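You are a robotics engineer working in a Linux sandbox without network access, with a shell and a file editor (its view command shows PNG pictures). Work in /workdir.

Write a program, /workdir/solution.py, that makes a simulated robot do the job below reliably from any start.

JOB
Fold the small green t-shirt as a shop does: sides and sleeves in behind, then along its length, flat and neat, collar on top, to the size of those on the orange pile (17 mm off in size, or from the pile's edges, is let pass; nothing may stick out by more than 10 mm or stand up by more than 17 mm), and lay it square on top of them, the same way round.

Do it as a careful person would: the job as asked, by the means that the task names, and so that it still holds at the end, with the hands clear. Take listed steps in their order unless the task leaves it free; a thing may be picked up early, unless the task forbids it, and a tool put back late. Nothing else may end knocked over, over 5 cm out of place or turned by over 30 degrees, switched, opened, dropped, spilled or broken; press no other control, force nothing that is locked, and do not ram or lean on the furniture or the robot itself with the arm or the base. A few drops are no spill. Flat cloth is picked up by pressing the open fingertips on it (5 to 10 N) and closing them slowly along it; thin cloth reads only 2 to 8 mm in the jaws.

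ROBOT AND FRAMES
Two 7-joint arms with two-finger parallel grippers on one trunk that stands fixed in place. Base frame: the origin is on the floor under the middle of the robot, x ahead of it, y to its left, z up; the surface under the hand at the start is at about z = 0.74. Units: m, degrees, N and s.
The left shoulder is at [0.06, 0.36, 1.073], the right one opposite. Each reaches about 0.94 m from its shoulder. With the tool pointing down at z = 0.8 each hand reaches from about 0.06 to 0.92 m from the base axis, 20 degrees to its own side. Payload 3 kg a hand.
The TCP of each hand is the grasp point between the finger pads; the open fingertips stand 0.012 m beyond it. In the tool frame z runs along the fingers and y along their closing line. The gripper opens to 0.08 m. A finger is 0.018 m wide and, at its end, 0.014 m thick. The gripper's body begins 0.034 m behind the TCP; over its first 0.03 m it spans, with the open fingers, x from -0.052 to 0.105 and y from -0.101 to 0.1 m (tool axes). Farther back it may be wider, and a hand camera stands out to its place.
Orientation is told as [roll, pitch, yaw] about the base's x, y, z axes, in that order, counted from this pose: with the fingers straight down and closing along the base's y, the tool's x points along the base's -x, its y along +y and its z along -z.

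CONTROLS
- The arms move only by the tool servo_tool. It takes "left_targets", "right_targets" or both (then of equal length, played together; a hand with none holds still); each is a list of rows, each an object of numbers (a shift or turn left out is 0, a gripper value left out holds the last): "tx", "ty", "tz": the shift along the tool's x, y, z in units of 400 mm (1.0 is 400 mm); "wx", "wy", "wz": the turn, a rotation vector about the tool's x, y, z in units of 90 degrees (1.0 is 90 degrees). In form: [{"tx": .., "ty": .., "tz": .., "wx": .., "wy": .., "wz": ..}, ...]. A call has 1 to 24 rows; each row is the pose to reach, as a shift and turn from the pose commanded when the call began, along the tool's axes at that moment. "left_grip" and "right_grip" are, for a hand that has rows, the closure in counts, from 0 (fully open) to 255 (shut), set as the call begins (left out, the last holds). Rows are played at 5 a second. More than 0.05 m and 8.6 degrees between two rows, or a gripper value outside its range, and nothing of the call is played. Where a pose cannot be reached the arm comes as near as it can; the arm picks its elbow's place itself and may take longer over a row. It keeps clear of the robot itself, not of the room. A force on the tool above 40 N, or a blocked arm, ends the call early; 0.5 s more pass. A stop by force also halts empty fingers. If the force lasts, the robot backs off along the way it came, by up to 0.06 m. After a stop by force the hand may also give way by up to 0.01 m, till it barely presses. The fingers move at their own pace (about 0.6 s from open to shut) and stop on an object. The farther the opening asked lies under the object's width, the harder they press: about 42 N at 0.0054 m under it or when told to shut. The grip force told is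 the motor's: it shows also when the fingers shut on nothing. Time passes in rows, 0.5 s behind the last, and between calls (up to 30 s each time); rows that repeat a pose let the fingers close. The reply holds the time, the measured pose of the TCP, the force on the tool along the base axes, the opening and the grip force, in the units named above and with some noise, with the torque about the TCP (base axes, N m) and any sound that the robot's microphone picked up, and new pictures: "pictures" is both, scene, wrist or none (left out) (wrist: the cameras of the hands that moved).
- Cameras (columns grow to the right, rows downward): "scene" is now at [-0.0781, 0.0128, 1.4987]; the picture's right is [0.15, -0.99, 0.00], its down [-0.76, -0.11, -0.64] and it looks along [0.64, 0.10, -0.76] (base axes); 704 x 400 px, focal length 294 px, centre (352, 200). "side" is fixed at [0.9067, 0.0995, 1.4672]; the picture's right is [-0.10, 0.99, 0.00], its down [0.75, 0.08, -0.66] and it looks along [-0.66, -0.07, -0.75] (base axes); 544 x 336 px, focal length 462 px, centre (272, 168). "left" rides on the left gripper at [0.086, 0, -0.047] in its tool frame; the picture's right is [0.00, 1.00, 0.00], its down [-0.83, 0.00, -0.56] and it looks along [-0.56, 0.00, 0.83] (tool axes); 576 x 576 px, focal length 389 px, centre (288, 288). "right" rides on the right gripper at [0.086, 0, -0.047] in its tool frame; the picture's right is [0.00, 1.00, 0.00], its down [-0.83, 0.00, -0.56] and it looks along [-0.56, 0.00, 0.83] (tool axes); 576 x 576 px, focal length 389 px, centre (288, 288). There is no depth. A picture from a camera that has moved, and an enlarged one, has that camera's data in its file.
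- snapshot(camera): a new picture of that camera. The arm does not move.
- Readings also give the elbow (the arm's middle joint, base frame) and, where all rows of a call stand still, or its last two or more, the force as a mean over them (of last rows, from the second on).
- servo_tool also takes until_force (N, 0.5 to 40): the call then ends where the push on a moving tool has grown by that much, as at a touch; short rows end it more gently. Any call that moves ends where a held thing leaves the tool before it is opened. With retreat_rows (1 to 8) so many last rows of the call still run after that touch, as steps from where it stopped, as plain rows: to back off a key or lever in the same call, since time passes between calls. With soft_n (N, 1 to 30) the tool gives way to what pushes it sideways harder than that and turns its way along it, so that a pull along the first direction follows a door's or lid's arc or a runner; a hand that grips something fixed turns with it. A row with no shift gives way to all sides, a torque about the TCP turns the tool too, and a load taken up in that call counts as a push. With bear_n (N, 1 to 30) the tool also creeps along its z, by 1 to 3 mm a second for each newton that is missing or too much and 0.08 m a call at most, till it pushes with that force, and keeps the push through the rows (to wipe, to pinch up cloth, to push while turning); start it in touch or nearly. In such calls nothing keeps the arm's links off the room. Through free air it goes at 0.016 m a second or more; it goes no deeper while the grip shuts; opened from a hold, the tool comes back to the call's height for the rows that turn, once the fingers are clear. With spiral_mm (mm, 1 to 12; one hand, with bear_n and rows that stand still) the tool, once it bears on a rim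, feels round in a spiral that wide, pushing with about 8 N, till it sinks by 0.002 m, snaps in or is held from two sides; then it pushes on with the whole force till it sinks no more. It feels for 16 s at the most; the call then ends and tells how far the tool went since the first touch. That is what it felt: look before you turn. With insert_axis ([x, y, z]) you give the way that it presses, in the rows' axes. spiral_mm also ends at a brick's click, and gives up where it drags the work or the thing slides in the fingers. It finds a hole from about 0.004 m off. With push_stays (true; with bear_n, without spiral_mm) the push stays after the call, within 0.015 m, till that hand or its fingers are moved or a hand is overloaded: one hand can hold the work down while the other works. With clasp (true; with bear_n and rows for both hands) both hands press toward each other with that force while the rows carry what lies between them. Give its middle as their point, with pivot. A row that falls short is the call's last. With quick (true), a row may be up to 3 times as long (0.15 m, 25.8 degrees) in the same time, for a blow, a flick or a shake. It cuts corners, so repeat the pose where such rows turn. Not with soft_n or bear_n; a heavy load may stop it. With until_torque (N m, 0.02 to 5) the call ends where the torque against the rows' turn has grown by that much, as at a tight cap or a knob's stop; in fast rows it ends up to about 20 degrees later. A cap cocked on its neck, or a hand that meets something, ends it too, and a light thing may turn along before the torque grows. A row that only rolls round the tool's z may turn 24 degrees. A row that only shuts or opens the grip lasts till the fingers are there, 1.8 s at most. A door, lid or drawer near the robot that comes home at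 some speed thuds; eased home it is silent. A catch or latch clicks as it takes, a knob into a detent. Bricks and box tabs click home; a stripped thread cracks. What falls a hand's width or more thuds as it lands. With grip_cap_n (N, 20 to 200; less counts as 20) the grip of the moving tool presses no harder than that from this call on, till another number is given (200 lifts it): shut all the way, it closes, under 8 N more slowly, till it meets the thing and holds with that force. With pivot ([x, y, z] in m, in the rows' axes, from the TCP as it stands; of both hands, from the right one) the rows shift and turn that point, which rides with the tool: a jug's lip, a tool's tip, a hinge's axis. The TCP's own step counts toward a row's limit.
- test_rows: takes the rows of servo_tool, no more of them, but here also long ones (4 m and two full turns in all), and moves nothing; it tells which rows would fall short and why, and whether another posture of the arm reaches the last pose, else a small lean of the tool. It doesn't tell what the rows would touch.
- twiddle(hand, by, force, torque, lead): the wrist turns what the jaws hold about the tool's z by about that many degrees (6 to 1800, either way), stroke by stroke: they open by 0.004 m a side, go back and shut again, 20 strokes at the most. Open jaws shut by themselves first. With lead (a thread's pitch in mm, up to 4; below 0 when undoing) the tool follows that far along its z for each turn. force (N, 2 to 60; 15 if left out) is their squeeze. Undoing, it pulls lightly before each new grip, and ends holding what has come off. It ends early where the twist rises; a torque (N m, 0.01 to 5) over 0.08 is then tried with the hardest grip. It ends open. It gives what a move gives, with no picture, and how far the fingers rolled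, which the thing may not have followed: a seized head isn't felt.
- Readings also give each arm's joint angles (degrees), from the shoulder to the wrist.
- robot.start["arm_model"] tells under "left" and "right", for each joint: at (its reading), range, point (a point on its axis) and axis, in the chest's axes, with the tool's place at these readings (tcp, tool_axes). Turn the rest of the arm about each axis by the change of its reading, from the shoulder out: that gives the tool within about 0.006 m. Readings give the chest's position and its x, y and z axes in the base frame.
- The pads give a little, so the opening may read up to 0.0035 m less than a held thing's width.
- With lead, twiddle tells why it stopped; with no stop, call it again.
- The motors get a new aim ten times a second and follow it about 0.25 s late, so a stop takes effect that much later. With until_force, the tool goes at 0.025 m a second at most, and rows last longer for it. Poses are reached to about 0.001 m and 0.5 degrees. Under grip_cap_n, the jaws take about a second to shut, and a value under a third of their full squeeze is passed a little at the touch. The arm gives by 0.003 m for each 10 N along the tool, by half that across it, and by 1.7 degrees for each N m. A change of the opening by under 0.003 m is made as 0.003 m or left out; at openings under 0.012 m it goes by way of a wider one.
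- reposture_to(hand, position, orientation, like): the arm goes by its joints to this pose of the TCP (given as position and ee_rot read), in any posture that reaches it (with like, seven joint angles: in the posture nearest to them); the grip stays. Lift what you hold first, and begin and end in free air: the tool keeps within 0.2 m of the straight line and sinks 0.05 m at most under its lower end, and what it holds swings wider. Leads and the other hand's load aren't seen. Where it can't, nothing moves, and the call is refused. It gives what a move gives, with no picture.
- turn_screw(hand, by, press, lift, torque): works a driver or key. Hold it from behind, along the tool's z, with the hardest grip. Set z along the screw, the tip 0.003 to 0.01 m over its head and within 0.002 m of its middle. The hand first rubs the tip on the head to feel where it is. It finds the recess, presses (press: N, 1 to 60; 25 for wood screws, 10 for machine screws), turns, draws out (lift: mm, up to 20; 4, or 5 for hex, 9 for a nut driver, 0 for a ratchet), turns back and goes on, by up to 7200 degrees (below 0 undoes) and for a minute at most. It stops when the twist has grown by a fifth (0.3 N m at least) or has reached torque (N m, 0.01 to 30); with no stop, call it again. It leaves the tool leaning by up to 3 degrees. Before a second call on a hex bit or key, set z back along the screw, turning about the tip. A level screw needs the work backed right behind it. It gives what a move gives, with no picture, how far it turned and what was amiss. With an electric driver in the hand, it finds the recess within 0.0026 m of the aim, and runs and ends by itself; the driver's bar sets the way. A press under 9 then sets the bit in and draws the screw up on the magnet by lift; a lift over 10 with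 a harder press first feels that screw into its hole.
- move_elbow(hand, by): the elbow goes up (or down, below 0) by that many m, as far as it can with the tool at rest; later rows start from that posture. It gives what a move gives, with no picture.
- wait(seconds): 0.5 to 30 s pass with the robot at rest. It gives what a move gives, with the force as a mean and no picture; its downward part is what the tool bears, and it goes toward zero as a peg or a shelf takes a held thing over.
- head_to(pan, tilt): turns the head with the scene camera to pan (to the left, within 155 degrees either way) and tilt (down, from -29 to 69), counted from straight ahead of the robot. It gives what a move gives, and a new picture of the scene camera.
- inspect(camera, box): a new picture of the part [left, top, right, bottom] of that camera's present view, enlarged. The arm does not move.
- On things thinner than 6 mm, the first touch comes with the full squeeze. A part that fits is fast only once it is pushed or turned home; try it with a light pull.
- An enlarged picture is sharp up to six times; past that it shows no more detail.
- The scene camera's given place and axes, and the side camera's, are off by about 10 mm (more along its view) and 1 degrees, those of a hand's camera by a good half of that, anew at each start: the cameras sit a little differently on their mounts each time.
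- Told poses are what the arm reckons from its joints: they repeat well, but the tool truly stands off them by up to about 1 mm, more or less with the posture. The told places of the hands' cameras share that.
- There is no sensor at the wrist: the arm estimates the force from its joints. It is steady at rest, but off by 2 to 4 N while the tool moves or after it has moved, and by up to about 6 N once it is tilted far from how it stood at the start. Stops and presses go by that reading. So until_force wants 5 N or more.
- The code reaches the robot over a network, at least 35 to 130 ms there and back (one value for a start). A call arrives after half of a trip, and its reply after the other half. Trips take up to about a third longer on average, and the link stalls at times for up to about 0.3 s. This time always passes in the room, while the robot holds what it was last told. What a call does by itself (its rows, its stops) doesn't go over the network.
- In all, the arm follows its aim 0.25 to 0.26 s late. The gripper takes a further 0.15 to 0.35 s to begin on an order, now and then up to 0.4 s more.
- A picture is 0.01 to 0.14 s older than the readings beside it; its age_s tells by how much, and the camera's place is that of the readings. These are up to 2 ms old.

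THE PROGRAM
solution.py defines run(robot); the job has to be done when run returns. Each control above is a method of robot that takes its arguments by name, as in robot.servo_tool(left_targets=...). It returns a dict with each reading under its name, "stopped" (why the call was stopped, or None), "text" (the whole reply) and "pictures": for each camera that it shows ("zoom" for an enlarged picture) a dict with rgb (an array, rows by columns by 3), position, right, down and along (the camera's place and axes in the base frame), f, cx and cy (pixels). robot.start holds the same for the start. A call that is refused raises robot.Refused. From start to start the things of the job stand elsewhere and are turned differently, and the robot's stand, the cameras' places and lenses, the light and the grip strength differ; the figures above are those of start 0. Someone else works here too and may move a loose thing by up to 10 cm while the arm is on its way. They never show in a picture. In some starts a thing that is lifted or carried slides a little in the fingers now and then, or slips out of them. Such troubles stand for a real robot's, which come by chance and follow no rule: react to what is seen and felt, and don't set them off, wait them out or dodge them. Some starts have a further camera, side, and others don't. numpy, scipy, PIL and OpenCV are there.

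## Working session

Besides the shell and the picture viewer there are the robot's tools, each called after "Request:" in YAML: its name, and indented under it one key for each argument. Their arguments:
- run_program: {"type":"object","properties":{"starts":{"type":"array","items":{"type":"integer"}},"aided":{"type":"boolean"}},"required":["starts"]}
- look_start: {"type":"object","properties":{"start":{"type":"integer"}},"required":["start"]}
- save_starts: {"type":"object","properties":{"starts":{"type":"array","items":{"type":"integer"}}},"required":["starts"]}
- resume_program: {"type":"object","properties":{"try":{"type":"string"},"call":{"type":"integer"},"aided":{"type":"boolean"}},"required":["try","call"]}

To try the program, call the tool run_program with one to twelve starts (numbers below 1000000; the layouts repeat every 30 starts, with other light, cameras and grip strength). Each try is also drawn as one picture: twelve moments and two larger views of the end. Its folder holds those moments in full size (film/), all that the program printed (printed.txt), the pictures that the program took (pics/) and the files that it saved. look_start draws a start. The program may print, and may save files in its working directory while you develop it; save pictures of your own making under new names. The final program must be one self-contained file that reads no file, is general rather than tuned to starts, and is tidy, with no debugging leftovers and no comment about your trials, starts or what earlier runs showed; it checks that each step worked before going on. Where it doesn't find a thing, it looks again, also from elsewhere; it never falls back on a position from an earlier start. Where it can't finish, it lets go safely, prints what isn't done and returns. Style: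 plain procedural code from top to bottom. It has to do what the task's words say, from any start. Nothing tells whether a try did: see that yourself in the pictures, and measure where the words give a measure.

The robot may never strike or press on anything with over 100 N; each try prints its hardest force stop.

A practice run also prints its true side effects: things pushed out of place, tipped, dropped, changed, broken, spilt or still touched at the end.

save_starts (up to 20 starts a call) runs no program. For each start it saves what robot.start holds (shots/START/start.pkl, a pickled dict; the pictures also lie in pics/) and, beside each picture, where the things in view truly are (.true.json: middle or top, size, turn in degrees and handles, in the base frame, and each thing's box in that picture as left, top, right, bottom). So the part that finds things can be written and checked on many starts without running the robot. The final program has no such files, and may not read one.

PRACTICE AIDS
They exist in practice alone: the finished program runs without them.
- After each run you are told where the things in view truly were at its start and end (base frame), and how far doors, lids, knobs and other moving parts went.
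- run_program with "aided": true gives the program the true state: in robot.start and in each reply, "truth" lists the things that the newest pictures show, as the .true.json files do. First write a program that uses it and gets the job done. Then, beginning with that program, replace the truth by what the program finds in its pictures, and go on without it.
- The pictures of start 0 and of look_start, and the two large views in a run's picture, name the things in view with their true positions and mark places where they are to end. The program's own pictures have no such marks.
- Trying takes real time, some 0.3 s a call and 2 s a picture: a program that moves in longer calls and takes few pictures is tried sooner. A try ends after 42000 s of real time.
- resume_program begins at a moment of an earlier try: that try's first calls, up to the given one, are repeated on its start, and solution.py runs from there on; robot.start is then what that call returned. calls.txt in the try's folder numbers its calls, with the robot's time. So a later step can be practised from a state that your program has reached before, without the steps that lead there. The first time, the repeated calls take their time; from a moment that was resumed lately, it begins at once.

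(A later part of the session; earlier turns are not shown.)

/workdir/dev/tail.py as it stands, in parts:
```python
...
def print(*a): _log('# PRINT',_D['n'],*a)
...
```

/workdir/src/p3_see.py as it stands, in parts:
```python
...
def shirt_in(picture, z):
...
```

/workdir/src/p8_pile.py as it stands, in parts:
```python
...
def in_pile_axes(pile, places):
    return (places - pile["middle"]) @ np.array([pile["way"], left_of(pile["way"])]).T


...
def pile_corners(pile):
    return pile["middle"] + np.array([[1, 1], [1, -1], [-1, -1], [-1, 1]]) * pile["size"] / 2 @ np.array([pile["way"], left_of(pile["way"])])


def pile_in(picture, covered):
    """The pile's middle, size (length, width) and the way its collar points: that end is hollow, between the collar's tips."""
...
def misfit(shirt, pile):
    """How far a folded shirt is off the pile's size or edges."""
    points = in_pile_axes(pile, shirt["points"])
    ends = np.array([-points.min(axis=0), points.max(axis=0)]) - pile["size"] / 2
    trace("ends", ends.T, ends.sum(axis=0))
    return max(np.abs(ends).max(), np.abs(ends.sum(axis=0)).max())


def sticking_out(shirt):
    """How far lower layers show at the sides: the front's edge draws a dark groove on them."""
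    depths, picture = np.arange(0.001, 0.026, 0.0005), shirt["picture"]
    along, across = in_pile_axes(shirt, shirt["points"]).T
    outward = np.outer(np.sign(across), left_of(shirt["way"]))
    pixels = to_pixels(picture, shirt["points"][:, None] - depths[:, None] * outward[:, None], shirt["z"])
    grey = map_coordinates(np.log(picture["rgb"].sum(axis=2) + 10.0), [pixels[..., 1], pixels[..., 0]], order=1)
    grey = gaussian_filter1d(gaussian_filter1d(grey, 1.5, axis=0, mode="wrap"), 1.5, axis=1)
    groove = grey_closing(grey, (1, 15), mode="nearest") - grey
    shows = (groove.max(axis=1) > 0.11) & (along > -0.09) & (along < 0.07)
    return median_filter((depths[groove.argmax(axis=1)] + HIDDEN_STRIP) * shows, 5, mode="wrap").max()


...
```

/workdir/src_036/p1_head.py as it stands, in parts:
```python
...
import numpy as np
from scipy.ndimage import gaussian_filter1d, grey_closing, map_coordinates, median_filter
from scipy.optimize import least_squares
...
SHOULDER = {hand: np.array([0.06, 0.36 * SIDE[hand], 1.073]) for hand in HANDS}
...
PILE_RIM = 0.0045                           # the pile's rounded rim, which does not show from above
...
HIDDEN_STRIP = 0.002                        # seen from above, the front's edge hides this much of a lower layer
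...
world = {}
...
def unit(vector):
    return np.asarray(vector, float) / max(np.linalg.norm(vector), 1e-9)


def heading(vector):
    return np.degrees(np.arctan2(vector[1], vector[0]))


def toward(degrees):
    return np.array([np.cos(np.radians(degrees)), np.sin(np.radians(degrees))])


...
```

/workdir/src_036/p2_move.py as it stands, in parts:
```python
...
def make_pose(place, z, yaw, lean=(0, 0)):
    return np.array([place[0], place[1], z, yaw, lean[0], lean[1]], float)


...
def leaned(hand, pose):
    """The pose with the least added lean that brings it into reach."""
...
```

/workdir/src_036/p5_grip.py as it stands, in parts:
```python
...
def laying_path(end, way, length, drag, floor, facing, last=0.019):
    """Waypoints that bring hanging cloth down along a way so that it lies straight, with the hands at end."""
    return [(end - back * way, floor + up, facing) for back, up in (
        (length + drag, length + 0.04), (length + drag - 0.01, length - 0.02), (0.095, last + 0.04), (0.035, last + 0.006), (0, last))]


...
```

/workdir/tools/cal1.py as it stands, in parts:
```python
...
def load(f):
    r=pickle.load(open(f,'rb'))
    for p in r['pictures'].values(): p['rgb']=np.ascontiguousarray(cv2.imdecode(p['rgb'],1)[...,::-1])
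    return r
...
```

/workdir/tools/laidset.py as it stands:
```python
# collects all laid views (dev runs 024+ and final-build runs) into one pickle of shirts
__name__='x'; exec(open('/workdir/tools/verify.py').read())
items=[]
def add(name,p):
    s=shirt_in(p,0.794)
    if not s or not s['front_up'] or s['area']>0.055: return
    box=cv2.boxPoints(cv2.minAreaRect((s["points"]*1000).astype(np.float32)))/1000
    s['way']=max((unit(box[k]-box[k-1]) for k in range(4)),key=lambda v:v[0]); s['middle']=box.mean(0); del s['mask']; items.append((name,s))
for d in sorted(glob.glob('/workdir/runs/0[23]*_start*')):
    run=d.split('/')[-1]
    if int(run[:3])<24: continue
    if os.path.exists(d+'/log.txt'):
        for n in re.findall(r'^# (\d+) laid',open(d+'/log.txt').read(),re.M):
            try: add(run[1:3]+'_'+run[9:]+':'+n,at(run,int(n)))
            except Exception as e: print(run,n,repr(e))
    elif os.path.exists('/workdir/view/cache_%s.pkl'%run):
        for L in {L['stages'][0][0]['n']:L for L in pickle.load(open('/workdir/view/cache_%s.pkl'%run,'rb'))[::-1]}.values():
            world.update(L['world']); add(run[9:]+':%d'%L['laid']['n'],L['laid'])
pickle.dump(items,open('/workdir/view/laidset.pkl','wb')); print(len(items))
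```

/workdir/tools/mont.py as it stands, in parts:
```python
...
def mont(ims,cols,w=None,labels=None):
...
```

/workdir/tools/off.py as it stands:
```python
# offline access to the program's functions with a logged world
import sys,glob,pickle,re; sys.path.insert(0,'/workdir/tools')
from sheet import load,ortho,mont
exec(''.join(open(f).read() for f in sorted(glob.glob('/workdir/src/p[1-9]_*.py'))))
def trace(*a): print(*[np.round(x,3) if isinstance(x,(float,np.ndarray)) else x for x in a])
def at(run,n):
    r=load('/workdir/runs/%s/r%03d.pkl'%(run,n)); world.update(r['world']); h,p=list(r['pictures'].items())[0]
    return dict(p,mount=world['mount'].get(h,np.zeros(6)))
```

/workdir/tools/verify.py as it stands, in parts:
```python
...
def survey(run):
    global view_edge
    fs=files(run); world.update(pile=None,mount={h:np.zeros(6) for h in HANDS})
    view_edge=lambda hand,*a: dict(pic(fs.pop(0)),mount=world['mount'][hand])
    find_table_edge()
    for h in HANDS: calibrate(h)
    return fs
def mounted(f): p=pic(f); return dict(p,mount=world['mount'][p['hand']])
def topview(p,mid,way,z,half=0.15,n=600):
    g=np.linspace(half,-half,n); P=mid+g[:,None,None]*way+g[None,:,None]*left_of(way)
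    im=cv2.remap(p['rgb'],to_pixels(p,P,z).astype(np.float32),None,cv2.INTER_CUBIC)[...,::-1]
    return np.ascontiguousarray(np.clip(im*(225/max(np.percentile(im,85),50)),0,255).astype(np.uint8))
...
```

View /workdir/view/tabs.png

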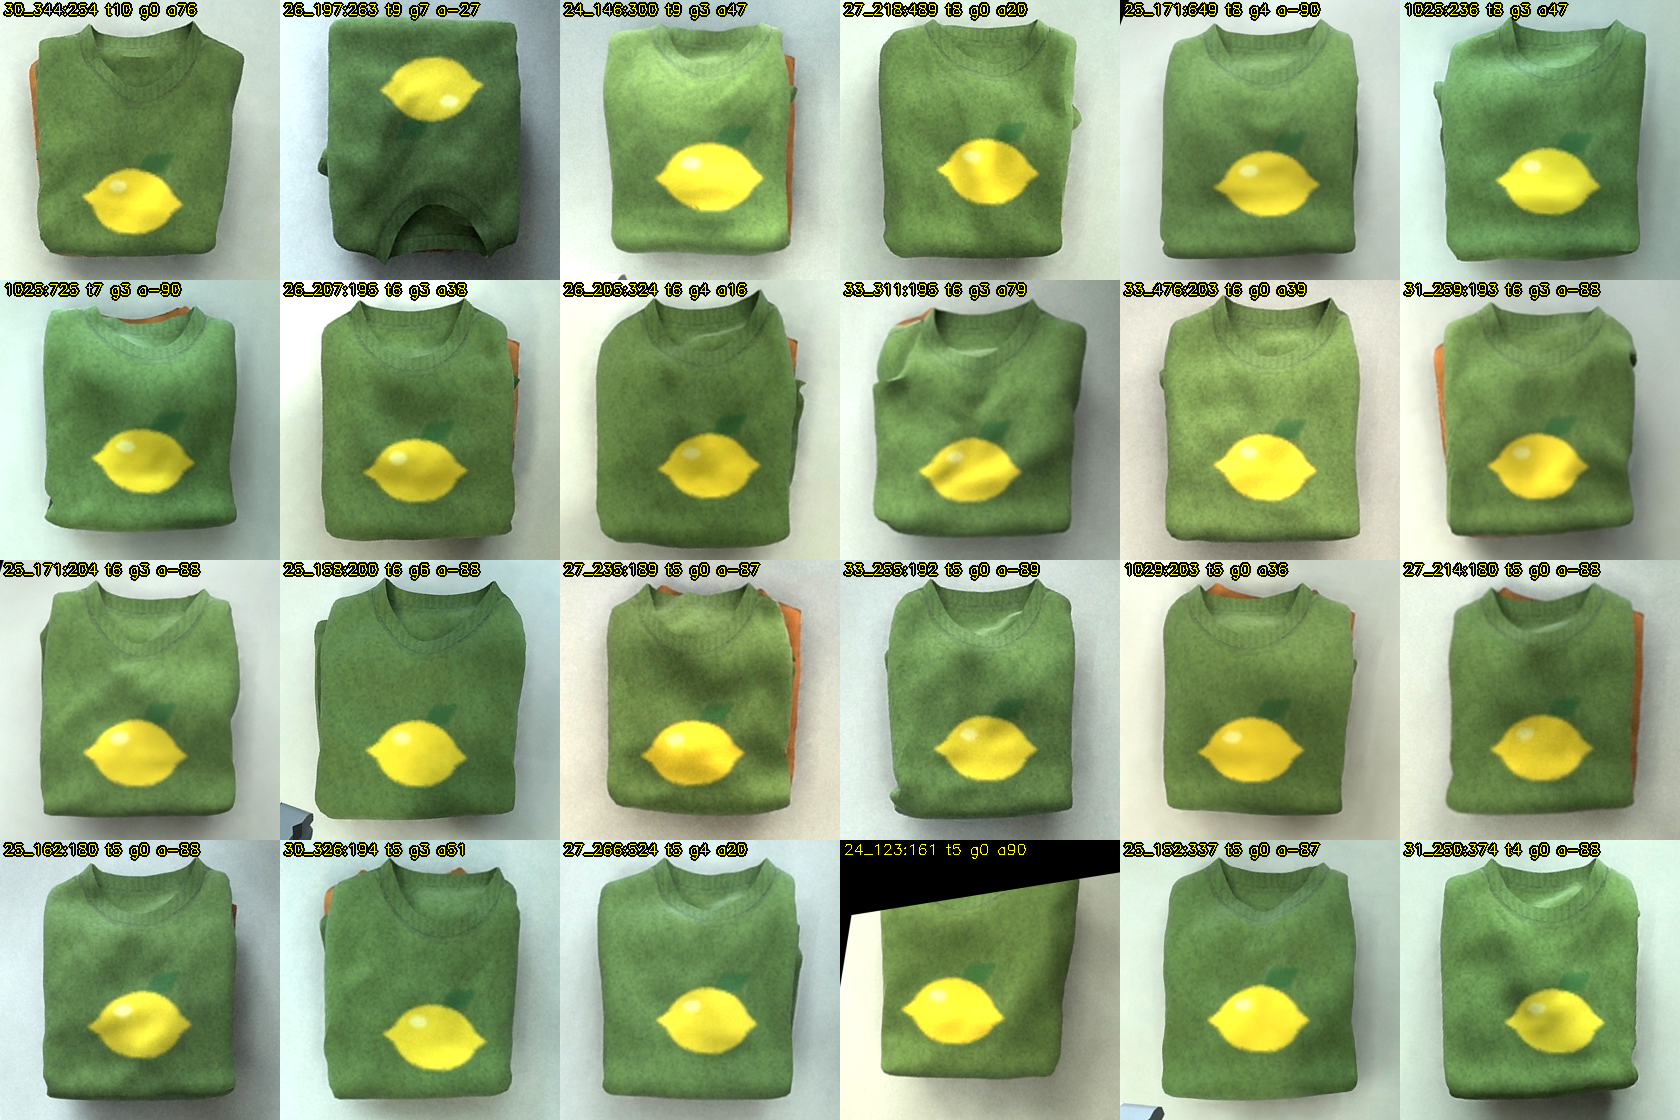

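```bash
cd /workdir && python - <<'E'
def sub(f,a,b):
    s=open(f).read(); assert s.count(a)==1,(f,a); open(f,'w').write(s.replace(a,b))
sub('src/p1_head.py','grey_closing, map_coordinates','grey_closing, grey_opening, map_coordinates')
sub('src/p8_pile.py','''    """How far lower layers show at the sides: the front's edge draws a dark groove on them."""''','''    """How far lower layers show at the sides: as a strip, on which the front's edge draws a dark groove, or as a tab on the outline."""''')
sub('src/p8_pile.py','''    return median_filter((depths[groove.argmax(axis=1)] + HIDDEN_STRIP) * shows, 5, mode="wrap").max()
''','''    strips = median_filter(depths[groove.argmax(axis=1)] * shows, 5, mode="wrap")
    tabs = (np.abs(across) - grey_opening(np.abs(across), 21, mode="wrap")) * (np.abs(along) < 0.065)
    return max(strips.max(), tabs.max()) + HIDDEN_STRIP
''')
sub('src/p8_pile.py','''    """How far a folded shirt is off the pile's size or edges."""''','''    """How far a folded shirt is off the pile's size or edges; each side is also measured near both of its ends."""''')
sub('src/p8_pile.py','''    trace("ends", ends.T, ends.sum(axis=0))
    return max(np.abs(ends).max(), np.abs(ends.sum(axis=0)).max())
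''','''    sides = [(side * points[end * points[:, 0] > 0.055, 1]).max(initial=0) + PILE_RIM - pile["size"][1] / 2
             for end, side in product((1, -1), repeat=2)]
    trace("ends", ends.T, ends.sum(axis=0), sides)
    return np.abs([*ends.ravel(), *ends.sum(axis=0), min(sides)]).max()
''')
E
python tools/laidset.py; cat > tools/acc.py <<'E'
__name__='x'; exec(open('/workdir/tools/verify.py').read())
items=pickle.load(open('/workdir/view/layset.pkl','rb'))
sel=[]
for it in items:
    T=[]
    trace=lambda *a:T.append(a)
    pile,laid=it['pile'],it['laid']
    if pile['way'][0]<0: pile['way']=-pile['way']; laid['way']=-laid['way']
    m=misfit(laid,pile); old=max(np.abs(T[0][1]).max(),np.abs(T[0][2]).max()); so=sticking_out(laid)
    print(it['name'],it['att'],'old %.0f new %.0f out %.0f'%(old*1e3,m*1e3,so*1e3),(np.array(T[0][3])*1e3).round())
    if old<0.017 and so<0.01: sel.append((min(T[0][3]),it,old,so))
sel.sort(key=lambda r:r[0]); ims=[];lab=[]
for s,it,old,so in sel[:18]:
    pile=it['pile']; im=topview(it['laid']['picture'],pile['middle'],pile['way'],0.794); h=(pile['size']/2/0.3*600).astype(int)
    cv2.rectangle(im,(300-h[1],300-h[0]),(300+h[1],300+h[0]),(255,0,255),2); ims.append(im); lab.append('%s s%.0f o%.0f t%.0f'%(it['name'],s*1e3,old*1e3,so*1e3))
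cv2.imwrite('/workdir/view/acc.png',mont(ims,6,280,lab))
E
python tools/acc.py | tail -45
```

```text
131
584:245 1 old 10 new 10 out 12 [ 1. 14.  1.  8.]
614:208 1 old 9 new 9 out 9 [ 4. 13.  4.  8.]
674:221 1 old 29 new 29 out 6 [13.  4.  6.  8.]
1020:221 1 old 7 new 7 out 5 [9. 1. 9. 5.]
1021:198 1 old 14 new 14 out 5 [18. -7.  9. -2.]
1021:457 2 old 6 new 6 out 4 [-3.  9. -2.  1.]
1022:217 1 old 10 new 10 out 5 [-2. 15. -2.  5.]
1023:246 1 old 7 new 7 out 11 [ 7. -3.  2. -7.]
1023:550 2 old 7 new 11 out 17 [-11.   3.  -9.  -5.]
1023:806 3 old 10 new 10 out 15 [-4. 15. -3.  2.]
1024:207 1 old 12 new 12 out 5 [15.  6.  9.  0.]
1025:236 1 old 15 new 15 out 10 [14. 10.  3.  6.]
1025:492 2 old 14 new 14 out 22 [ 2. 11. -1. -5.]
1025:725 3 old 9 new 9 out 4 [ 2.  4.  6. -1.]
1026:243 1 old 10 new 10 out 5 [-3.  3.  0. -2.]
1027:214 1 old 7 new 7 out 4 [ 2. 10.  5.  3.]
1028:216 1 old 13 new 13 out 4 [-5.  6. -4.  2.]
1028:496 2 old 9 new 9 out 4 [ 5. -8.  1. -5.]
1029:203 1 old 5 new 6 out 7 [ 8. -6.  1. -5.]
1030:212 1 old 4 new 4 out 5 [ 7.  3.  3. -2.]
1031:207 1 old 16 new 16 out 5 [13.  1.  3. -2.]
1031:459 2 old 6 new 6 out 12 [-2.  2.  2. -5.]
1031:718 3 old 8 new 8 out 6 [ 0. -3. -7. -3.]
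1032:211 1 old 7 new 7 out 4 [-1. 12.  2.  2.]
1033:207 1 old 9 new 9 out 6 [-4.  7.  2.  2.]
1034:310 1 old 17 new 17 out 3 [ 1. 20.  6.  7.]
1034:1042 2 old 30 new 30 out 9 [ 8. 28. 11. 12.]
1034:1490 3 old 24 new 24 out 7 [-8. 26.  7. 10.]
1034:1801 4 old 20 new 20 out 7 [ 2. 23.  6.  2.]
1035:242 1 old 9 new 9 out 7 [14. -1.  2. -3.]
1036:219 1 old 9 new 9 out 10 [ 8.  3. -0.  6.]
1036:506 2 old 8 new 8 out 11 [-5. 10. -3. -3.]
1036:804 3 old 15 new 21 out 11 [-21.  15. -10.   0.]
1037:210 1 old 8 new 8 out 4 [-4.  5.  3. -3.]
1037:481 2 old 7 new 7 out 4 [ 2. 11. -2.  5.]
1038:210 1 old 9 new 9 out 10 [ 8.  5. -3. -0.]
1038:487 2 old 11 new 11 out 5 [-4.  6.  0.  2.]
1039:256 1 old 16 new 16 out 4 [-2. 10. -1.  1.]
1039:526 2 old 13 new 13 out 5 [-10.   9.  -6.   1.]
1040:216 1 old 5 new 5 out 4 [ 4. -1.  8. -2.]
1041:255 1 old 12 new 12 out 4 [ 5.  4.  3. -3.]
1042:244 1 old 4 new 4 out 5 [ 4.  1.  0. -2.]
1043:221 1 old 13 new 13 out 16 [ 1. 17. -3.  4.]
1043:778 2 old 7 new 7 out 22 [ 8.  8. -1.  6.]
1043:991 3 old 11 new 11 out 11 [10. 10. -0.  8.]
```

View /workdir/view/acc.png

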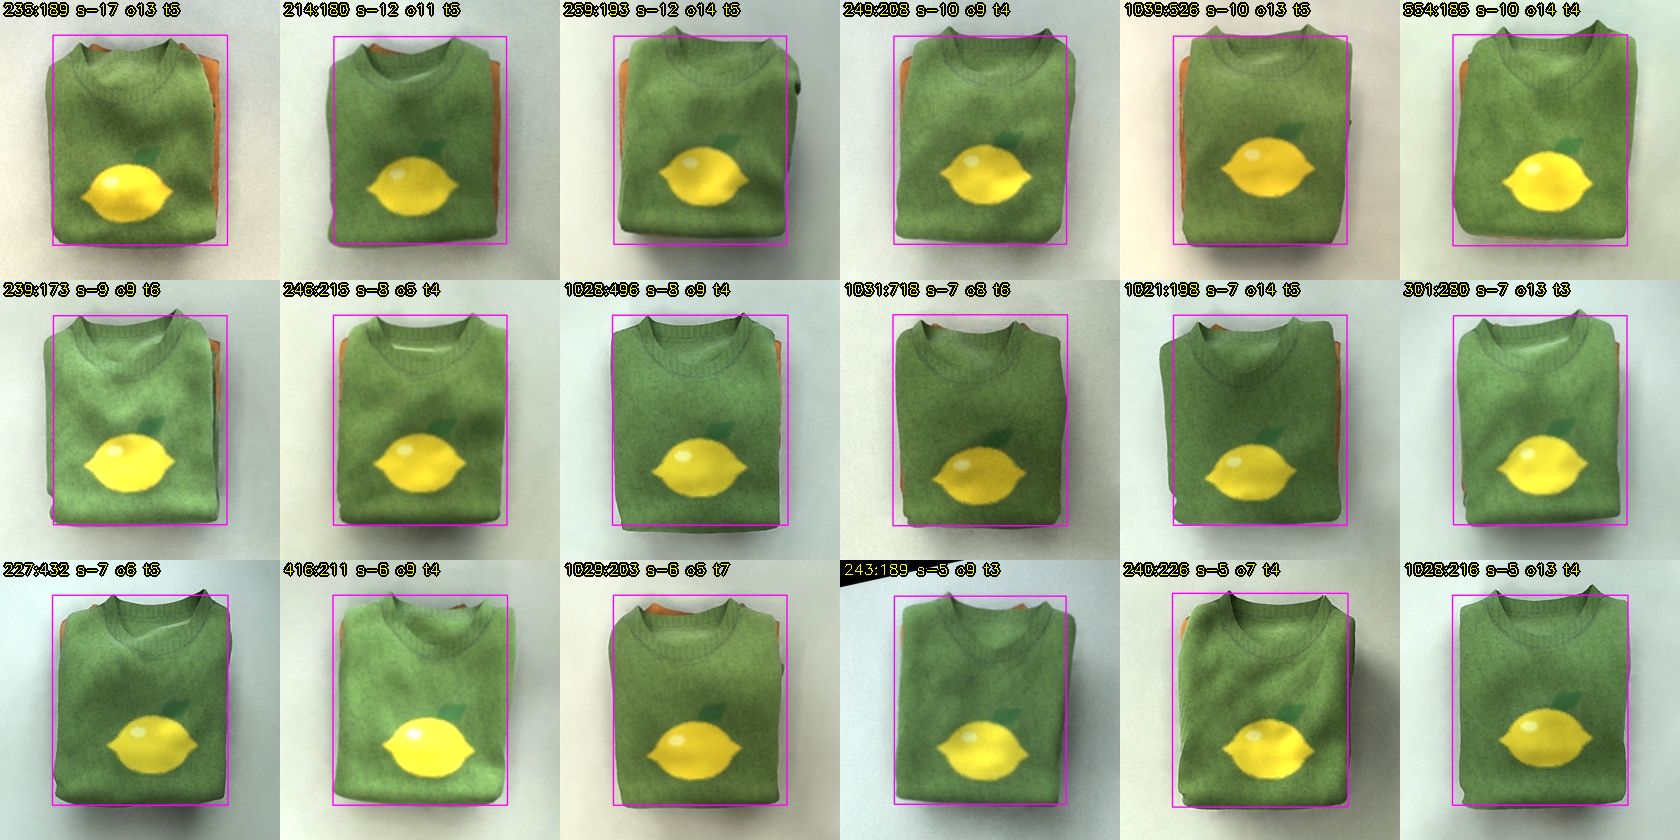

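```bash
cd /workdir && for d in runs/036_*; do echo "== $d"; cat $d/printed.txt | cut -c1-150; done; cat > tools/skew2.py <<'E'
__name__='x'; exec(open('/workdir/tools/verify.py').read())
items=pickle.load(open('/workdir/view/layset.pkl','rb'))
R=[]
for it in items:
    pile,laid,down=it['pile'],it['laid'],it['down']
    if it['run'] in('033_start252',): continue
    if pile['way'][0]<0: pile['way']=-pile['way']
    q=in_pile_axes(pile,laid['points'])*1e3
    dc=np.array(down['corners']); ax=unit(dc[1]-dc[0]); off=(down['middle']-dc.mean(0))@ax*1e3
    pr=(down['points']-dc.mean(0))@ax*1e3
    R.append([int(it['run'][9:])%30,it['att'],(q[:,1].max()+q[:,1].min())/2,np.ptp(q[:,1]),np.ptp(q[:,0]),(q[:,0].max()+q[:,0].min())/2,off,(pr.max()+pr.min())/2,pr.mean(),np.ptp(pr),*down['size']*1e3,np.linalg.norm(dc[0]-dc[1])*1e3])
R=np.array(R); np.set_printoptions(precision=2,suppress=True,linewidth=200); print(R[R[:,0]==14].round()); R=R[R[:,0]!=14]; print(R.mean(0),'\n',R.std(0))
def reg(y,*xs):
    X=np.c_[np.ones(len(R)),R[:,list(xs)]]; b=np.linalg.lstsq(X,R[:,y],rcond=None)[0]; print(y,xs,b,R[:,y].std().round(1),(R[:,y]-X@b).std().round(1))
for x in(6,7,8): reg(2,x)
reg(3,9);reg(3,11);reg(3,12);reg(3,11,12);reg(4,10);reg(5,10)
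E
python tools/skew2.py
```

```text
== runs/036_start1032
Within the limit: the shirt is off the pile's size or edges by 7 mm.
Within the limit: the shirt sticks out by 0 mm.
Within the limit: the shirt stands up by 8 mm.
== runs/036_start1033
Within the limit: the shirt is off the pile's size or edges by 7 mm.
Within the limit: the shirt sticks out by 0 mm.
Within the limit: the shirt stands up by 5 mm.
== runs/036_start1034
Spreading the shirt: an edge of the shirt is not where it was expected.
This attempt is given up: the shirt is off the pile's size or edges by 17 mm.
Spreading the shirt: the cloth lies out of reach.
Trying again: the fingers caught too little cloth.
This attempt is given up: the shirt is folded off the pile's size by 15 mm.
Spreading the shirt: the shirt still hangs in a bundle.
The left elbow stays as it is: it found no way there; nothing moved
This attempt is given up: the shirt is off the pile's size or edges by 29 mm.
This attempt is given up: a move was stopped: stopped in row 5 (left hand): the arm was blocked (arm near the other arm); the commanded pose is now th
Spreading the shirt: the cloth lies out of reach.
This attempt is given up: the shirt is off the pile's size or edges by 23 mm.
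Spreading the shirt: the cloth lies out of reach.
Not done well: the shirt is off the pile's size or edges by 20 mm.
Within the limit: the shirt sticks out by 5 mm.
Within the limit: the shirt stands up by 9 mm.
Not done well: the pile would not slide back to its place.
== runs/036_start1035
Within the limit: the shirt is off the pile's size or edges by 10 mm.
Within the limit: the shirt sticks out by 5 mm.
Within the limit: the shirt stands up by 8 mm.
== runs/036_start1036
This attempt is given up: the shirt is off the pile's size or edges by 17 mm.
This attempt is given up: the shirt sticks out by 14 mm.
Spreading the shirt: the shirt still hangs in a bundle.
Within the limit: the shirt is off the pile's size or edges by 15 mm.
Within the limit: the shirt sticks out by 3 mm.
Within the limit: the shirt stands up by 5 mm.
== runs/036_start1037
This attempt is given up: the shirt is off the pile's size or edges by 14 mm.
Within the limit: the shirt is off the pile's size or edges by 10 mm.
Within the limit: the shirt sticks out by 4 mm.
Within the limit: the shirt stands up by 10 mm.
== runs/036_start1038
This attempt is given up: the shirt sticks out by 10 mm.
Within the limit: the shirt is off the pile's size or edges by 5 mm.
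Within the limit: the shirt sticks out by 0 mm.
Within the limit: the shirt stands up by 12 mm.
== runs/036_start1039
This attempt is given up: the shirt is off the pile's size or edges by 15 mm.
Spreading the shirt: the shirt still hangs in a bundle.
Within the limit: the shirt is off the pile's size or edges by 13 mm.
Within the limit: the shirt sticks out by 0 mm.
Within the limit: the shirt stands up by 8 mm.
== runs/036_start1040
Within the limit: the shirt is off the pile's size or edges by 9 mm.
Within the limit: the shirt sticks out by 0 mm.
Within the limit: the shirt stands up by 6 mm.
== runs/036_start1041
Within the limit: the shirt is off the pile's size or edges by 13 mm.
Within the limit: the shirt sticks out by 3 mm.
Within the limit: the shirt stands up by 7 mm.
== runs/036_start1042
Within the limit: the shirt is off the pile's size or edges by 4 mm.
Within the limit: the shirt sticks out by 3 mm.
Within the limit: the shirt stands up by 3 mm.
== runs/036_start1043
This attempt is given up: the shirt sticks out by 10 mm.
Spreading the shirt: the cloth lies out of reach.
Spreading the shirt: the cloth lies out of reach.
This attempt is given up: a hand fell short of its place.
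This attempt is given up: the shirt sticks out by 23 mm.
Spreading the shirt: the shirt still hangs in a bundle.
Within the limit: the shirt is off the pile's size or edges by 11 mm.
Within the limit: the shirt sticks out by 0 mm.
Within the limit: the shirt stands up by 5 mm.
[[ 14.   1. -14. 198. 224.   5.  -1.  -1.   1. 186. 210. 186. 162.]
 [ 14.   1. -14. 197. 218.  10.  -1.  -1.  -4. 171. 203. 172. 162.]
 [ 14.   1.  -5. 198. 233.  10.  -1.   0.  -1. 187. 214. 188. 188.]
 [ 14.   1.   1. 211. 241.  -8.  11.   5.   4. 190. 212. 187. 188.]
 [ 14.   1.  -7. 193. 228.   6.  -3.  -4.  -6. 190. 208. 190. 195.]
 [ 14.   1.  -5. 193. 222.   2.  -2.  -2.  -5. 179. 214. 178. 176.]
 [ 14.   1.   3. 201. 255.  -7.   6.   3.   3. 191. 209. 190. 186.]
 [ 14.   1.  -7. 203. 225.   2.   8.   7.   6. 191. 217. 184. 175.]
 [ 14.   2.  -8. 216. 231.  -3.  -1.  -1.  -4. 194. 211. 194. 201.]
 [ 14.   3. -10. 210. 233.   7.   5.  -1.  -2. 187. 213. 186. 188.]
 [ 14.   4.  -9. 206. 226.   4.   3.   2.   4. 182. 213. 182. 184.]]
[ 13.1    1.34  -0.77 190.62 228.43   0.23   0.22   0.26  -0.71 182.28 215.6  179.16 173.54] 
 [8.24 0.6  4.73 6.96 5.42 3.61 5.4  4.53 4.36 6.38 4.29 5.8  5.33]
2 (6,) [-0.85  0.35] 4.7 4.3
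2 (7,) [-0.88  0.42] 4.7 4.3
2 (8,) [-0.4   0.52] 4.7 4.1
3 (9,) [83.35  0.59] 7.0 5.9
3 (11,) [75.52  0.64] 7.0 5.9
3 (12,) [103.    0.5] 7.0 6.4
3 (11, 12) [76.91  0.66 -0.03] 7.0 5.9
4 (10,) [100.39   0.59] 5.4 4.8
5 (10,) [18.82 -0.09] 3.6 3.6
```

```bash
cd /workdir && cat > tools/skew3.py <<'E'
__name__='x'; exec(open('/workdir/tools/verify.py').read())
items=pickle.load(open('/workdir/view/layset.pkl','rb'))
R=[]
for it in items:
    pile,laid,down=it['pile'],it['laid'],it['down']
    if it['run'] in('033_start252',): continue
    if pile['way'][0]<0: pile['way']=-pile['way']
    q=in_pile_axes(pile,laid['points'])*1e3
    dc=np.array(down['corners']); ax=unit(dc[1]-dc[0]); pr=(down['points']-dc.mean(0))@ax*1e3
    far=np.linalg.norm(pile_corners(pile)[0]-SHOULDER['left'][:2])
    end=pile['middle']-0.077*pile['way']; facing=heading(pile['way']); path=laying_path(end,-pile['way'],0.202,0.005,0.782,facing,last=0.03)
    out=toward(facing+90); le=[]
    for m,z,f in path:
        p=make_pose(m+0.072*out,z,facing-90,-11*out); l=leaned('left',p); le.append(round(np.linalg.norm(l[4:]-p[4:])))
    cam=in_pile_axes(pile,laid['picture']['position'][:2])*1e3
    R.append((far,it['name'],int(it['run'][9:])%30,le,(q[:,1].max()+q[:,1].min())/2-0.5*pr.mean(),np.ptp(q[:,1])-np.ptp(pr),np.ptp(q[:,0])-down['size'][0]*1e3,(q[:,0].max()+q[:,0].min())/2,cam.round()))
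for r in sorted(R,key=lambda r:r[0])[::1]: print('%.3f %-10s L%-2d %-22s off %3.0f dW %3.0f dL %3.0f along %3.0f %s'%r)
E
python tools/skew3.py | awk 'NR%3==0||NR>55'
```

```text
0.699 1043:778   L23 [0, 0, 0, 0, 0]        off   0 dW  13 dL  15 along   3 [ 1. 54.]
0.770 1035:242   L15 [2, 0, 0, 0, 0]        off   4 dW  16 dL  21 along   5 [-17.  52.]
0.823 1040:216   L20 [18, 14, 0, 0, 0]      off   5 dW   6 dL  13 along  -3 [-33.   4.]
0.828 246:215    L6  [16, 14, 2, 0, 0]      off  -4 dW   6 dL  11 along  -1 [-28.  18.]
0.828 1037:481   L17 [16, 14, 4, 0, 0]      off  -1 dW   5 dL   6 along  -1 [-30.  15.]
0.829 243:189    L3  [20, 16, 0, 0, 0]      off  -6 dW  17 dL  11 along  -0 [-16.  -2.]
0.830 1021:198   L1  [20, 16, 0, 0, 0]      off   9 dW  12 dL  11 along  -2 [-32.   2.]
0.830 1024:207   L4  [18, 16, 0, 0, 0]      off   4 dW  12 dL  11 along   0 [-33.  10.]
0.832 1029:203   L9  [20, 16, 0, 0, 0]      off   1 dW   2 dL   2 along  -4 [-34.   5.]
0.832 1036:506   L16 [20, 16, 0, 0, 0]      off  -4 dW  11 dL  15 along  -1 [-19.  -0.]
0.832 1025:492   L5  [22, 16, 0, 0, 0]      off   2 dW  29 dL  13 along  -0 [-33.   1.]
0.832 1025:236   L5  [22, 16, 0, 0, 0]      off   5 dW  13 dL  17 along   2 [-33.   2.]
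0.833 1038:487   L18 [22, 18, 0, 0, 0]      off  -4 dW  15 dL   3 along  -6 [-33.  -6.]
0.834 332:190    L2  [22, 18, 0, 0, 0]      off   4 dW   9 dL  23 along   3 [-33.   4.]
0.835 235:189    L25 [20, 16, 4, 0, 0]      off   6 dW  -2 dL   2 along  -4 [-30.  15.]
0.836 1022:217   L2  [22, 18, 0, 0, 0]      off  -4 dW   5 dL   3 along  -4 [-33.   3.]
0.839 476:203    L26 [24, 20, 0, 0, 0]      off   3 dW  11 dL  21 along   2 [-33.   6.]
0.846 1020:221   L0  [26, 22, 0, 0, 0]      off   4 dW   3 dL  14 along   5 [-20.  48.]
0.848 266:524    L26 [28, 22, 0, 0, 0]      off   1 dW  10 dL  14 along  -1 [-32.   5.]
0.849 1034:1042  L14 [24, 20, 4, 0, 0]      off  -6 dW  22 dL  20 along  -3 [-28.  17.]
0.849 259:193    L19 [26, 22, 2, 0, 0]      off -10 dW  13 dL  13 along   7 [-28.  11.]
0.849 356:193    L26 [28, 22, 0, 0, 0]      off  -2 dW -10 dL  11 along  -1 [-33.   5.]
0.851 326:194    L26 [28, 24, 0, 0, 0]      off  -3 dW   6 dL  10 along  -3 [-33.   5.]
0.851 296:197    L26 [28, 24, 0, 0, 0]      off   2 dW   9 dL   9 along  -2 [-33.   4.]
0.852 221:150    L11 [28, 24, 0, 0, 0]      off   1 dW  -2 dL  16 along  -2 [-33.  -1.]
0.854 251:151    L11 [30, 24, 0, 0, 0]      off   5 dW   8 dL  19 along  -1 [-34.  -2.]
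0.854 1031:459   L11 [28, 24, 0, 0, 0]      off  -3 dW  -6 dL   9 along  -3 [-33.  -2.]
0.855 1031:207   L11 [30, 24, 0, 0, 0]      off   5 dW  11 dL  18 along  -1 [-33.  -2.]
0.855 1033:207   L13 [26, 22, 8, 2, 0]      off   1 dW   0 dL  11 along  -7 [-32.  10.]
0.855 281:202    L11 [30, 24, 0, 0, 0]      off   2 dW  10 dL  10 along  -1 [-33.  -3.]
0.855 1039:256   L19 [28, 24, 4, 0, 0]      off  -7 dW   7 dL  16 along   8 [-9. 56.]
0.856 311:195    L11 [30, 26, 0, 0, 0]      off   1 dW  11 dL  19 along  -1 [-33.  -3.]
0.856 1034:1490  L14 [28, 24, 6, 0, 0]      off  -9 dW  23 dL  20 along   7 [-28.  18.]
0.857 229:159    L19 [28, 24, 4, 0, 0]      off  -1 dW   9 dL  21 along   1 [-31.  11.]
0.858 1031:718   L11 [30, 26, 0, 0, 0]      off   2 dW   1 dL   5 along  -6 [-32.  -2.]
0.864 554:185    L14 [30, 28, 6, 0, 0]      off  -5 dW  11 dL  19 along  10 [-26.  13.]
0.866 674:221    L14 [32, 28, 8, 0, 0]      off   2 dW  10 dL  46 along  -7 [-30.  15.]
0.866 524:203    L14 [32, 28, 8, 0, 0]      off -12 dW  26 dL  15 along  10 [-30.  13.]
0.867 614:208    L14 [32, 28, 6, 0, 0]      off  -2 dW  14 dL   8 along   2 [-31.  15.]
0.867 1034:310   L14 [32, 28, 8, 0, 0]      off -10 dW  12 dL   7 along   2 [-3. 58.]
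0.872 584:245    L14 [34, 30, 8, 0, 0]      off  -4 dW   3 dL  20 along   6 [-31.  14.]
0.876 1039:526   L19 [36, 32, 8, 0, 0]      off  -9 dW   7 dL   7 along   3 [-31.  10.]
0.881 494:370    L14 [38, 34, 12, 2, 0]     off  -1 dW  21 dL  29 along  -8 [-30.  14.]
0.885 344:254    L14 [42, 38, 10, 0, 0]     off -15 dW  12 dL  14 along   5 [-31.  12.]
0.902 1034:1801  L14 [74, 54, 18, 8, 2]     off -11 dW  24 dL  13 along   4 [-5. 57.]
```

```bash
cd /workdir && grep 1034 tools/ends.txt; cat > tools/piletrack.py <<'E'
__name__='x'; exec(open('/workdir/tools/verify.py').read())
run=sys.argv[1]; fs=survey(run); world['pile']=pile_in(mounted(fs[0]),False); last=None; print(world['edge'])
for f in fs:
    p=mounted(f)
    if p['hand']!='right' or p['position'][2]<1.2: continue
    q=pile_in(p,False) or pile_in(p,True)
    if q and q['whole'] and q['middle'][1]<-0.05 and np.linalg.norm(q['middle']-p['position'][:2])<0.15:
        if last is None or np.linalg.norm(q['middle']-last)>0.006: print(p['n'],q['middle'].round(3),round(heading(q['way'])))
        last=q['middle']
E
python tools/piletrack.py 036_start1034; cat tools/fetchsim.py
```

```text
036_start1034 0.860 -0.365 -80
[0.51990492 0.00602541]
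39 [ 0.799 -0.364] -14
279 [ 0.782 -0.15 ] 27
332 [ 0.787 -0.156] 24
347 [ 0.781 -0.149] 25
357 [ 0.807 -0.362] -11
1026 [ 0.774 -0.152] 31
1067 [ 0.778 -0.16 ] 28
1082 [ 0.774 -0.152] 32
1091 [ 0.814 -0.363] -9
1458 [ 0.783 -0.149] 31
1499 [ 0.794 -0.155] 28
1514 [ 0.784 -0.149] 31
1522 [ 0.831 -0.338] -2
1773 [ 0.804 -0.163] 23
1823 [ 0.815 -0.169] 22
1831 [ 0.862 -0.372] 5
import sys,json,time; sys.path.insert(0,'/workdir/tools')
exec(open('/workdir/tools/off.py').read())
edges={}
for d in glob.glob('/workdir/runs/0[12]*_start*'):
    try: m=re.findall(r'survey \w+ \d+ (\[\S*\])',open(d+'/log.txt').read())
    except: continue
    if m: edges[int(d.split('start')[1])%30]=eval(m[-1])[6]
rng=np.random.default_rng(int(sys.argv[1]) if len(sys.argv)>1 else 0); J=float(sys.argv[2]) if len(sys.argv)>2 else 0
for k in range(30):
    t=[t for t in json.load(open('/workdir/shots/%d/pics/000_scene.true.json'%k))['things'] if 'orange' in t['name']]; t=max(t,key=lambda t:t['centre'][2])
    world['edge']=(edges.get(k,t['centre'][0]-0.25),0)
    pile=dict(middle=np.array(t['centre'][:2])+J*toward(rng.uniform(0,360)),way=toward(t['yaw']+90),size=np.array([0.2255,0.187])); world['pile']=world['home']=pile
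    y = max(work_line()[1], np.clip(world["pile"]["middle"][0] - 0.64, 0.11, 0.15))
    packet={'points':np.array([[0.5,y-0.095]])}
    o='%2d e%.2f (%.2f,%.2f,%3.0f) wl%s y%.2f c%.3f'%(k,world['edge'][0],*pile['middle'],heading(pile['way']),work_line().round(2),y,fetching_cost(pile,packet))
    t0=time.time()
    for cost,und in((lambda p:fetching_cost(p,packet),True),(returning_cost,False)):
        for i in range(6):
            plan=cost(pile)>0.025 and plan_push(pile,cost,und)
            if not plan: break
            pile=plan[2][-1]; pile=dict(pile,middle=pile['middle']+rng.normal(0,0.005,2),way=toward(heading(pile['way'])+np.sign(plan[1])*2+rng.normal(0,1.5)))
            o+=' %s%d>(%.2f,%.2f,%.0f)'%(plan[0][0],plan[1],*pile['middle'],heading(pile['way']))
        o+=' c%.3f |'%cost(pile)
    print(o,'%.1fs'%(time.time()-t0))
```

```bash
cd /workdir && python tools/fetchsim.py | cut -c1-170; nproc; grep -n "WIDTH_GAIN\|returning_cost" src/*
```

```text
 0 e0.32 (0.54,-0.31,-11) wl[0.42 0.08] y0.11 c0.009 c0.009 | c0.007 | 0.0s
 1 e0.32 (0.63,-0.34, -3) wl[0.42 0.05] y0.11 c0.081 r90>(0.63,-0.25,7) c0.000 | r-90>(0.64,-0.33,-6) c0.014 | 0.4s
 2 e0.27 (0.60,-0.40,-32) wl[0.42 0.05] y0.11 c0.172 r90>(0.64,-0.22,6) c0.000 | r-90>(0.58,-0.41,-38) c0.015 | 0.4s
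 3 e0.27 (0.49,-0.38,-23) wl[0.42 0.05] y0.11 c0.056 r90>(0.51,-0.30,-12) c0.000 | r-90>(0.49,-0.38,-24) c0.011 | 0.4s
 4 e0.32 (0.65,-0.26, 18) wl[0.42 0.13] y0.13 c0.000 c0.000 | c0.007 | 0.0s
 5 e0.37 (0.59,-0.36,-24) wl[0.42 0.05] y0.11 c0.117 r90>(0.63,-0.22,-1) c0.001 | r-90>(0.59,-0.36,-28) c0.008 | 0.4s
 6 e0.42 (0.70,-0.46,-10) wl[0.46 0.05] y0.11 c0.232 r90>(0.67,-0.26,29) c0.000 | r-90>(0.70,-0.46,-14) c0.012 | 0.4s
 7 e0.32 (0.60,-0.43, 13) wl[0.42 0.05] y0.11 c0.080 r90>(0.58,-0.33,15) c0.000 | r-90>(0.61,-0.42,10) c0.023 | 0.4s
 8 e0.42 (0.71,-0.41,-17) wl[0.46 0.05] y0.11 c0.221 r90>(0.70,-0.20,26) c0.000 | r-90>(0.71,-0.41,-24) c0.019 | 0.4s
 9 e0.42 (0.65,-0.34,-15) wl[0.46 0.06] y0.11 c0.124 r90>(0.66,-0.20,8) c0.000 | r-90>(0.65,-0.33,-18) c0.010 | 0.4s
10 e0.42 (0.61,-0.41,-11) wl[0.46 0.05] y0.11 c0.142 r90>(0.61,-0.29,13) c0.000 | r-90>(0.62,-0.42,-12) c0.014 | 0.4s
11 e0.42 (0.62,-0.25, -4) wl[0.46 0.13] y0.13 c0.018 c0.018 | c0.007 | 0.0s
12 e0.27 (0.58,-0.32, 20) wl[0.42 0.08] y0.11 c0.000 c0.000 | c0.007 | 0.0s
13 e0.37 (0.61,-0.35, 19) wl[0.42 0.05] y0.11 c0.019 c0.019 | c0.007 | 0.0s
14 e0.52 (0.80,-0.36,-14) wl[0.54 0.05] y0.15 c0.255 r90>(0.77,-0.15,29) c0.010 | r-90>(0.80,-0.37,-15) c0.004 | 0.4s
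15 e0.37 (0.55,-0.25,  9) wl[0.42 0.13] y0.13 c0.000 c0.000 | c0.007 | 0.0s
16 e0.27 (0.49,-0.47,-18) wl[0.42 0.05] y0.11 c0.121 r90>(0.51,-0.35,4) c0.000 | r-90>(0.50,-0.47,-25) c0.018 | 0.4s
17 e0.32 (0.61,-0.42, 21) wl[0.42 0.05] y0.11 c0.066 r90>(0.58,-0.35,25) c0.000 | r-90>(0.62,-0.42,22) c0.009 | 0.4s
18 e0.32 (0.56,-0.30,-28) wl[0.42 0.11] y0.11 c0.065 r90>(0.60,-0.22,-11) c0.002 | r-90>(0.57,-0.30,-32) c0.017 | 0.4s
19 e0.42 (0.74,-0.35,-15) wl[0.46 0.05] y0.11 c0.196 r90>(0.73,-0.18,18) c0.018 | r-90>(0.74,-0.34,-20) c0.011 | 0.4s
20 e0.37 (0.57,-0.39,-22) wl[0.42 0.05] y0.11 c0.120 r90>(0.59,-0.27,4) c0.000 | r-90>(0.56,-0.39,-27) c0.013 | 0.4s
21 e0.32 (0.65,-0.41,  1) wl[0.42 0.05] y0.11 c0.139 r90>(0.63,-0.29,20) c0.000 | r-90>(0.65,-0.41,-2) c0.011 | 0.4s
22 e0.32 (0.51,-0.41,-24) wl[0.42 0.05] y0.11 c0.101 r90>(0.55,-0.30,-3) c0.000 | r-90>(0.52,-0.42,-29) c0.019 | 0.4s
23 e0.32 (0.52,-0.23, 22) wl[0.42 0.17] y0.17 c0.000 c0.000 | c0.007 | 0.0s
24 e0.37 (0.66,-0.30,-10) wl[0.42 0.08] y0.11 c0.100 r90>(0.67,-0.18,6) c0.000 | r-90>(0.66,-0.31,-13) c0.006 | 0.4s
25 e0.42 (0.70,-0.41,  4) wl[0.46 0.05] y0.11 c0.167 r90>(0.67,-0.28,30) c0.000 | r-90>(0.72,-0.41,-6) c0.026 | 0.7s
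26 e0.42 (0.71,-0.23,-20) wl[0.46 0.17] y0.17 c0.118 r90>(0.73,-0.10,6) c0.014 | r-90>(0.72,-0.23,-25) c0.014 | 0.4s
27 e0.32 (0.59,-0.33, 27) wl[0.42 0.07] y0.11 c0.000 c0.000 | c0.007 | 0.0s
28 e0.37 (0.64,-0.36,  0) wl[0.42 0.05] y0.11 c0.100 r90>(0.63,-0.26,14) c0.000 | r-90>(0.64,-0.36,-3) c0.007 | 0.4s
29 e0.42 (0.67,-0.29,-10) wl[0.46 0.09] y0.11 c0.097 r90>(0.67,-0.17,6) c0.000 | r-90>(0.66,-0.30,-12) c0.012 | 0.4s
2
src/p1_head.py:48:WIDTH_GAIN = 0.018                          # the packet grows this much wider when it is turned over
src/p7_fold.py:48:    outward, width = side * frame["u"], world["pile"]["size"][1] - WIDTH_GAIN
src/p7_fold.py:83:    insist(abs(widths[:3].max() + WIDTH_GAIN - world["pile"]["size"][1]) - 0.003, "is off the pile's width with its sides folded in")
src/p8_pile.py:122:def returning_cost(pile):
src/p8_pile.py:135:    slide_pile(returning_cost, 0.022, covered, False)
src/p9_main.py:30:    insist(np.abs(packet["size"] + [LENGTH_GAIN, WIDTH_GAIN / 2] - world["pile"]["size"]).max() - 0.005, "is folded off the pile's size")
```

```bash
cd /workdir && cat > tools/one.py <<'E'
__name__='x'; exec(open('/workdir/tools/verify.py').read())
ims=[];lab=[]
for run,a,b in(('036_start1037',165,235),('036_start1036',175,245)):
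    fs=survey(run); k=0
    while 'right' in fs[k+1]: k+=1
    world['pile']=pile_in(mounted(fs[k]),False); print(world['pile'])
    for f in fs:
        p=mounted(f)
        if not a<p['n']<b or p['hand']!='right': continue
        s=shirt_in(p,0.794)
        if s and s['front_up']:
            q=in_pile_axes(pile,s['points']); print(p['n'],p['position'].round(2),(q.min(0)*1e3).round(),(q.max(0)*1e3).round(),s['whole'],round(misfit(s,pile)*1e3))
            im=topview(p,pile['middle'],pile['way'],0.794)
            for x,y in q: cv2.circle(im,(int(300-y*2000),int(300-x*2000)),1,(0,0,255),-1)
            ims.append(im); lab.append(str(p['n']))
        else:
            pile=pile_in(p,False); print(p['n'],pile)
cv2.imwrite('/workdir/view/one.png',mont(ims,4,400,lab))
E
python tools/one.py
```

```text
{'middle': array([ 0.6130419, -0.4208063], dtype=float32), 'way': array([0.93035877, 0.36665045]), 'size': array([0.22561021, 0.18915456]), 'whole': True}
185 {'middle': array([ 0.6121162, -0.4224473], dtype=float32), 'way': array([0.93106565, 0.36485175]), 'size': array([0.22561021, 0.18915456]), 'whole': True}
188 {'middle': array([ 0.61214274, -0.42400298], dtype=float32), 'way': array([0.93084635, 0.36541079]), 'size': array([0.22561021, 0.18915456]), 'whole': False}
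194 {'middle': array([ 0.58443487, -0.36027336], dtype=float32), 'way': array([0.90994319, 0.41473296]), 'size': array([0.22561021, 0.18915456]), 'whole': True}
210 [ 0.55 -0.36  1.18] [-111.  -95.] [120.  93.] True 7
223 [ 0.56 -0.31  1.1 ] [-108.  -96.] [127.  94.] False 14
225 [ 0.56 -0.41  1.1 ] [-108.  -96.] [126.  97.] False 13
232 [ 0.56 -0.31  1.1 ] [-109.  -96.] [126.  94.] False 14
234 [ 0.56 -0.41  1.1 ] [-109.  -96.] [125.  97.] False 12
{'middle': array([ 0.48792684, -0.46991903], dtype=float32), 'way': array([ 0.95201258, -0.30605894]), 'size': array([0.22386963, 0.18568138]), 'whole': True}
195 {'middle': array([ 0.4876842 , -0.46940753], dtype=float32), 'way': array([ 0.94871589, -0.31612994]), 'size': array([0.22386963, 0.18568138]), 'whole': True}
197 {'middle': array([ 0.48781994, -0.47005016], dtype=float32), 'way': array([ 0.95149744, -0.30765654]), 'size': array([0.22386963, 0.18568138]), 'whole': True}
204 {'middle': array([ 0.50773376, -0.35392573], dtype=float32), 'way': array([0.99945011, 0.03315996]), 'size': array([0.22386963, 0.18568138]), 'whole': True}
219 [ 0.49 -0.35  1.17] [-116.  -97.] [107. 103.] True 15
232 [ 0.51 -0.3   1.08] [-115. -100.] [ 95. 106.] False 20
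235 [ 0.51 -0.4   1.08] [-115.  -96.] [ 86. 103.] False 26
237 [ 0.49 -0.35  1.17] [-115.  -97.] [111. 104.] True 16
```

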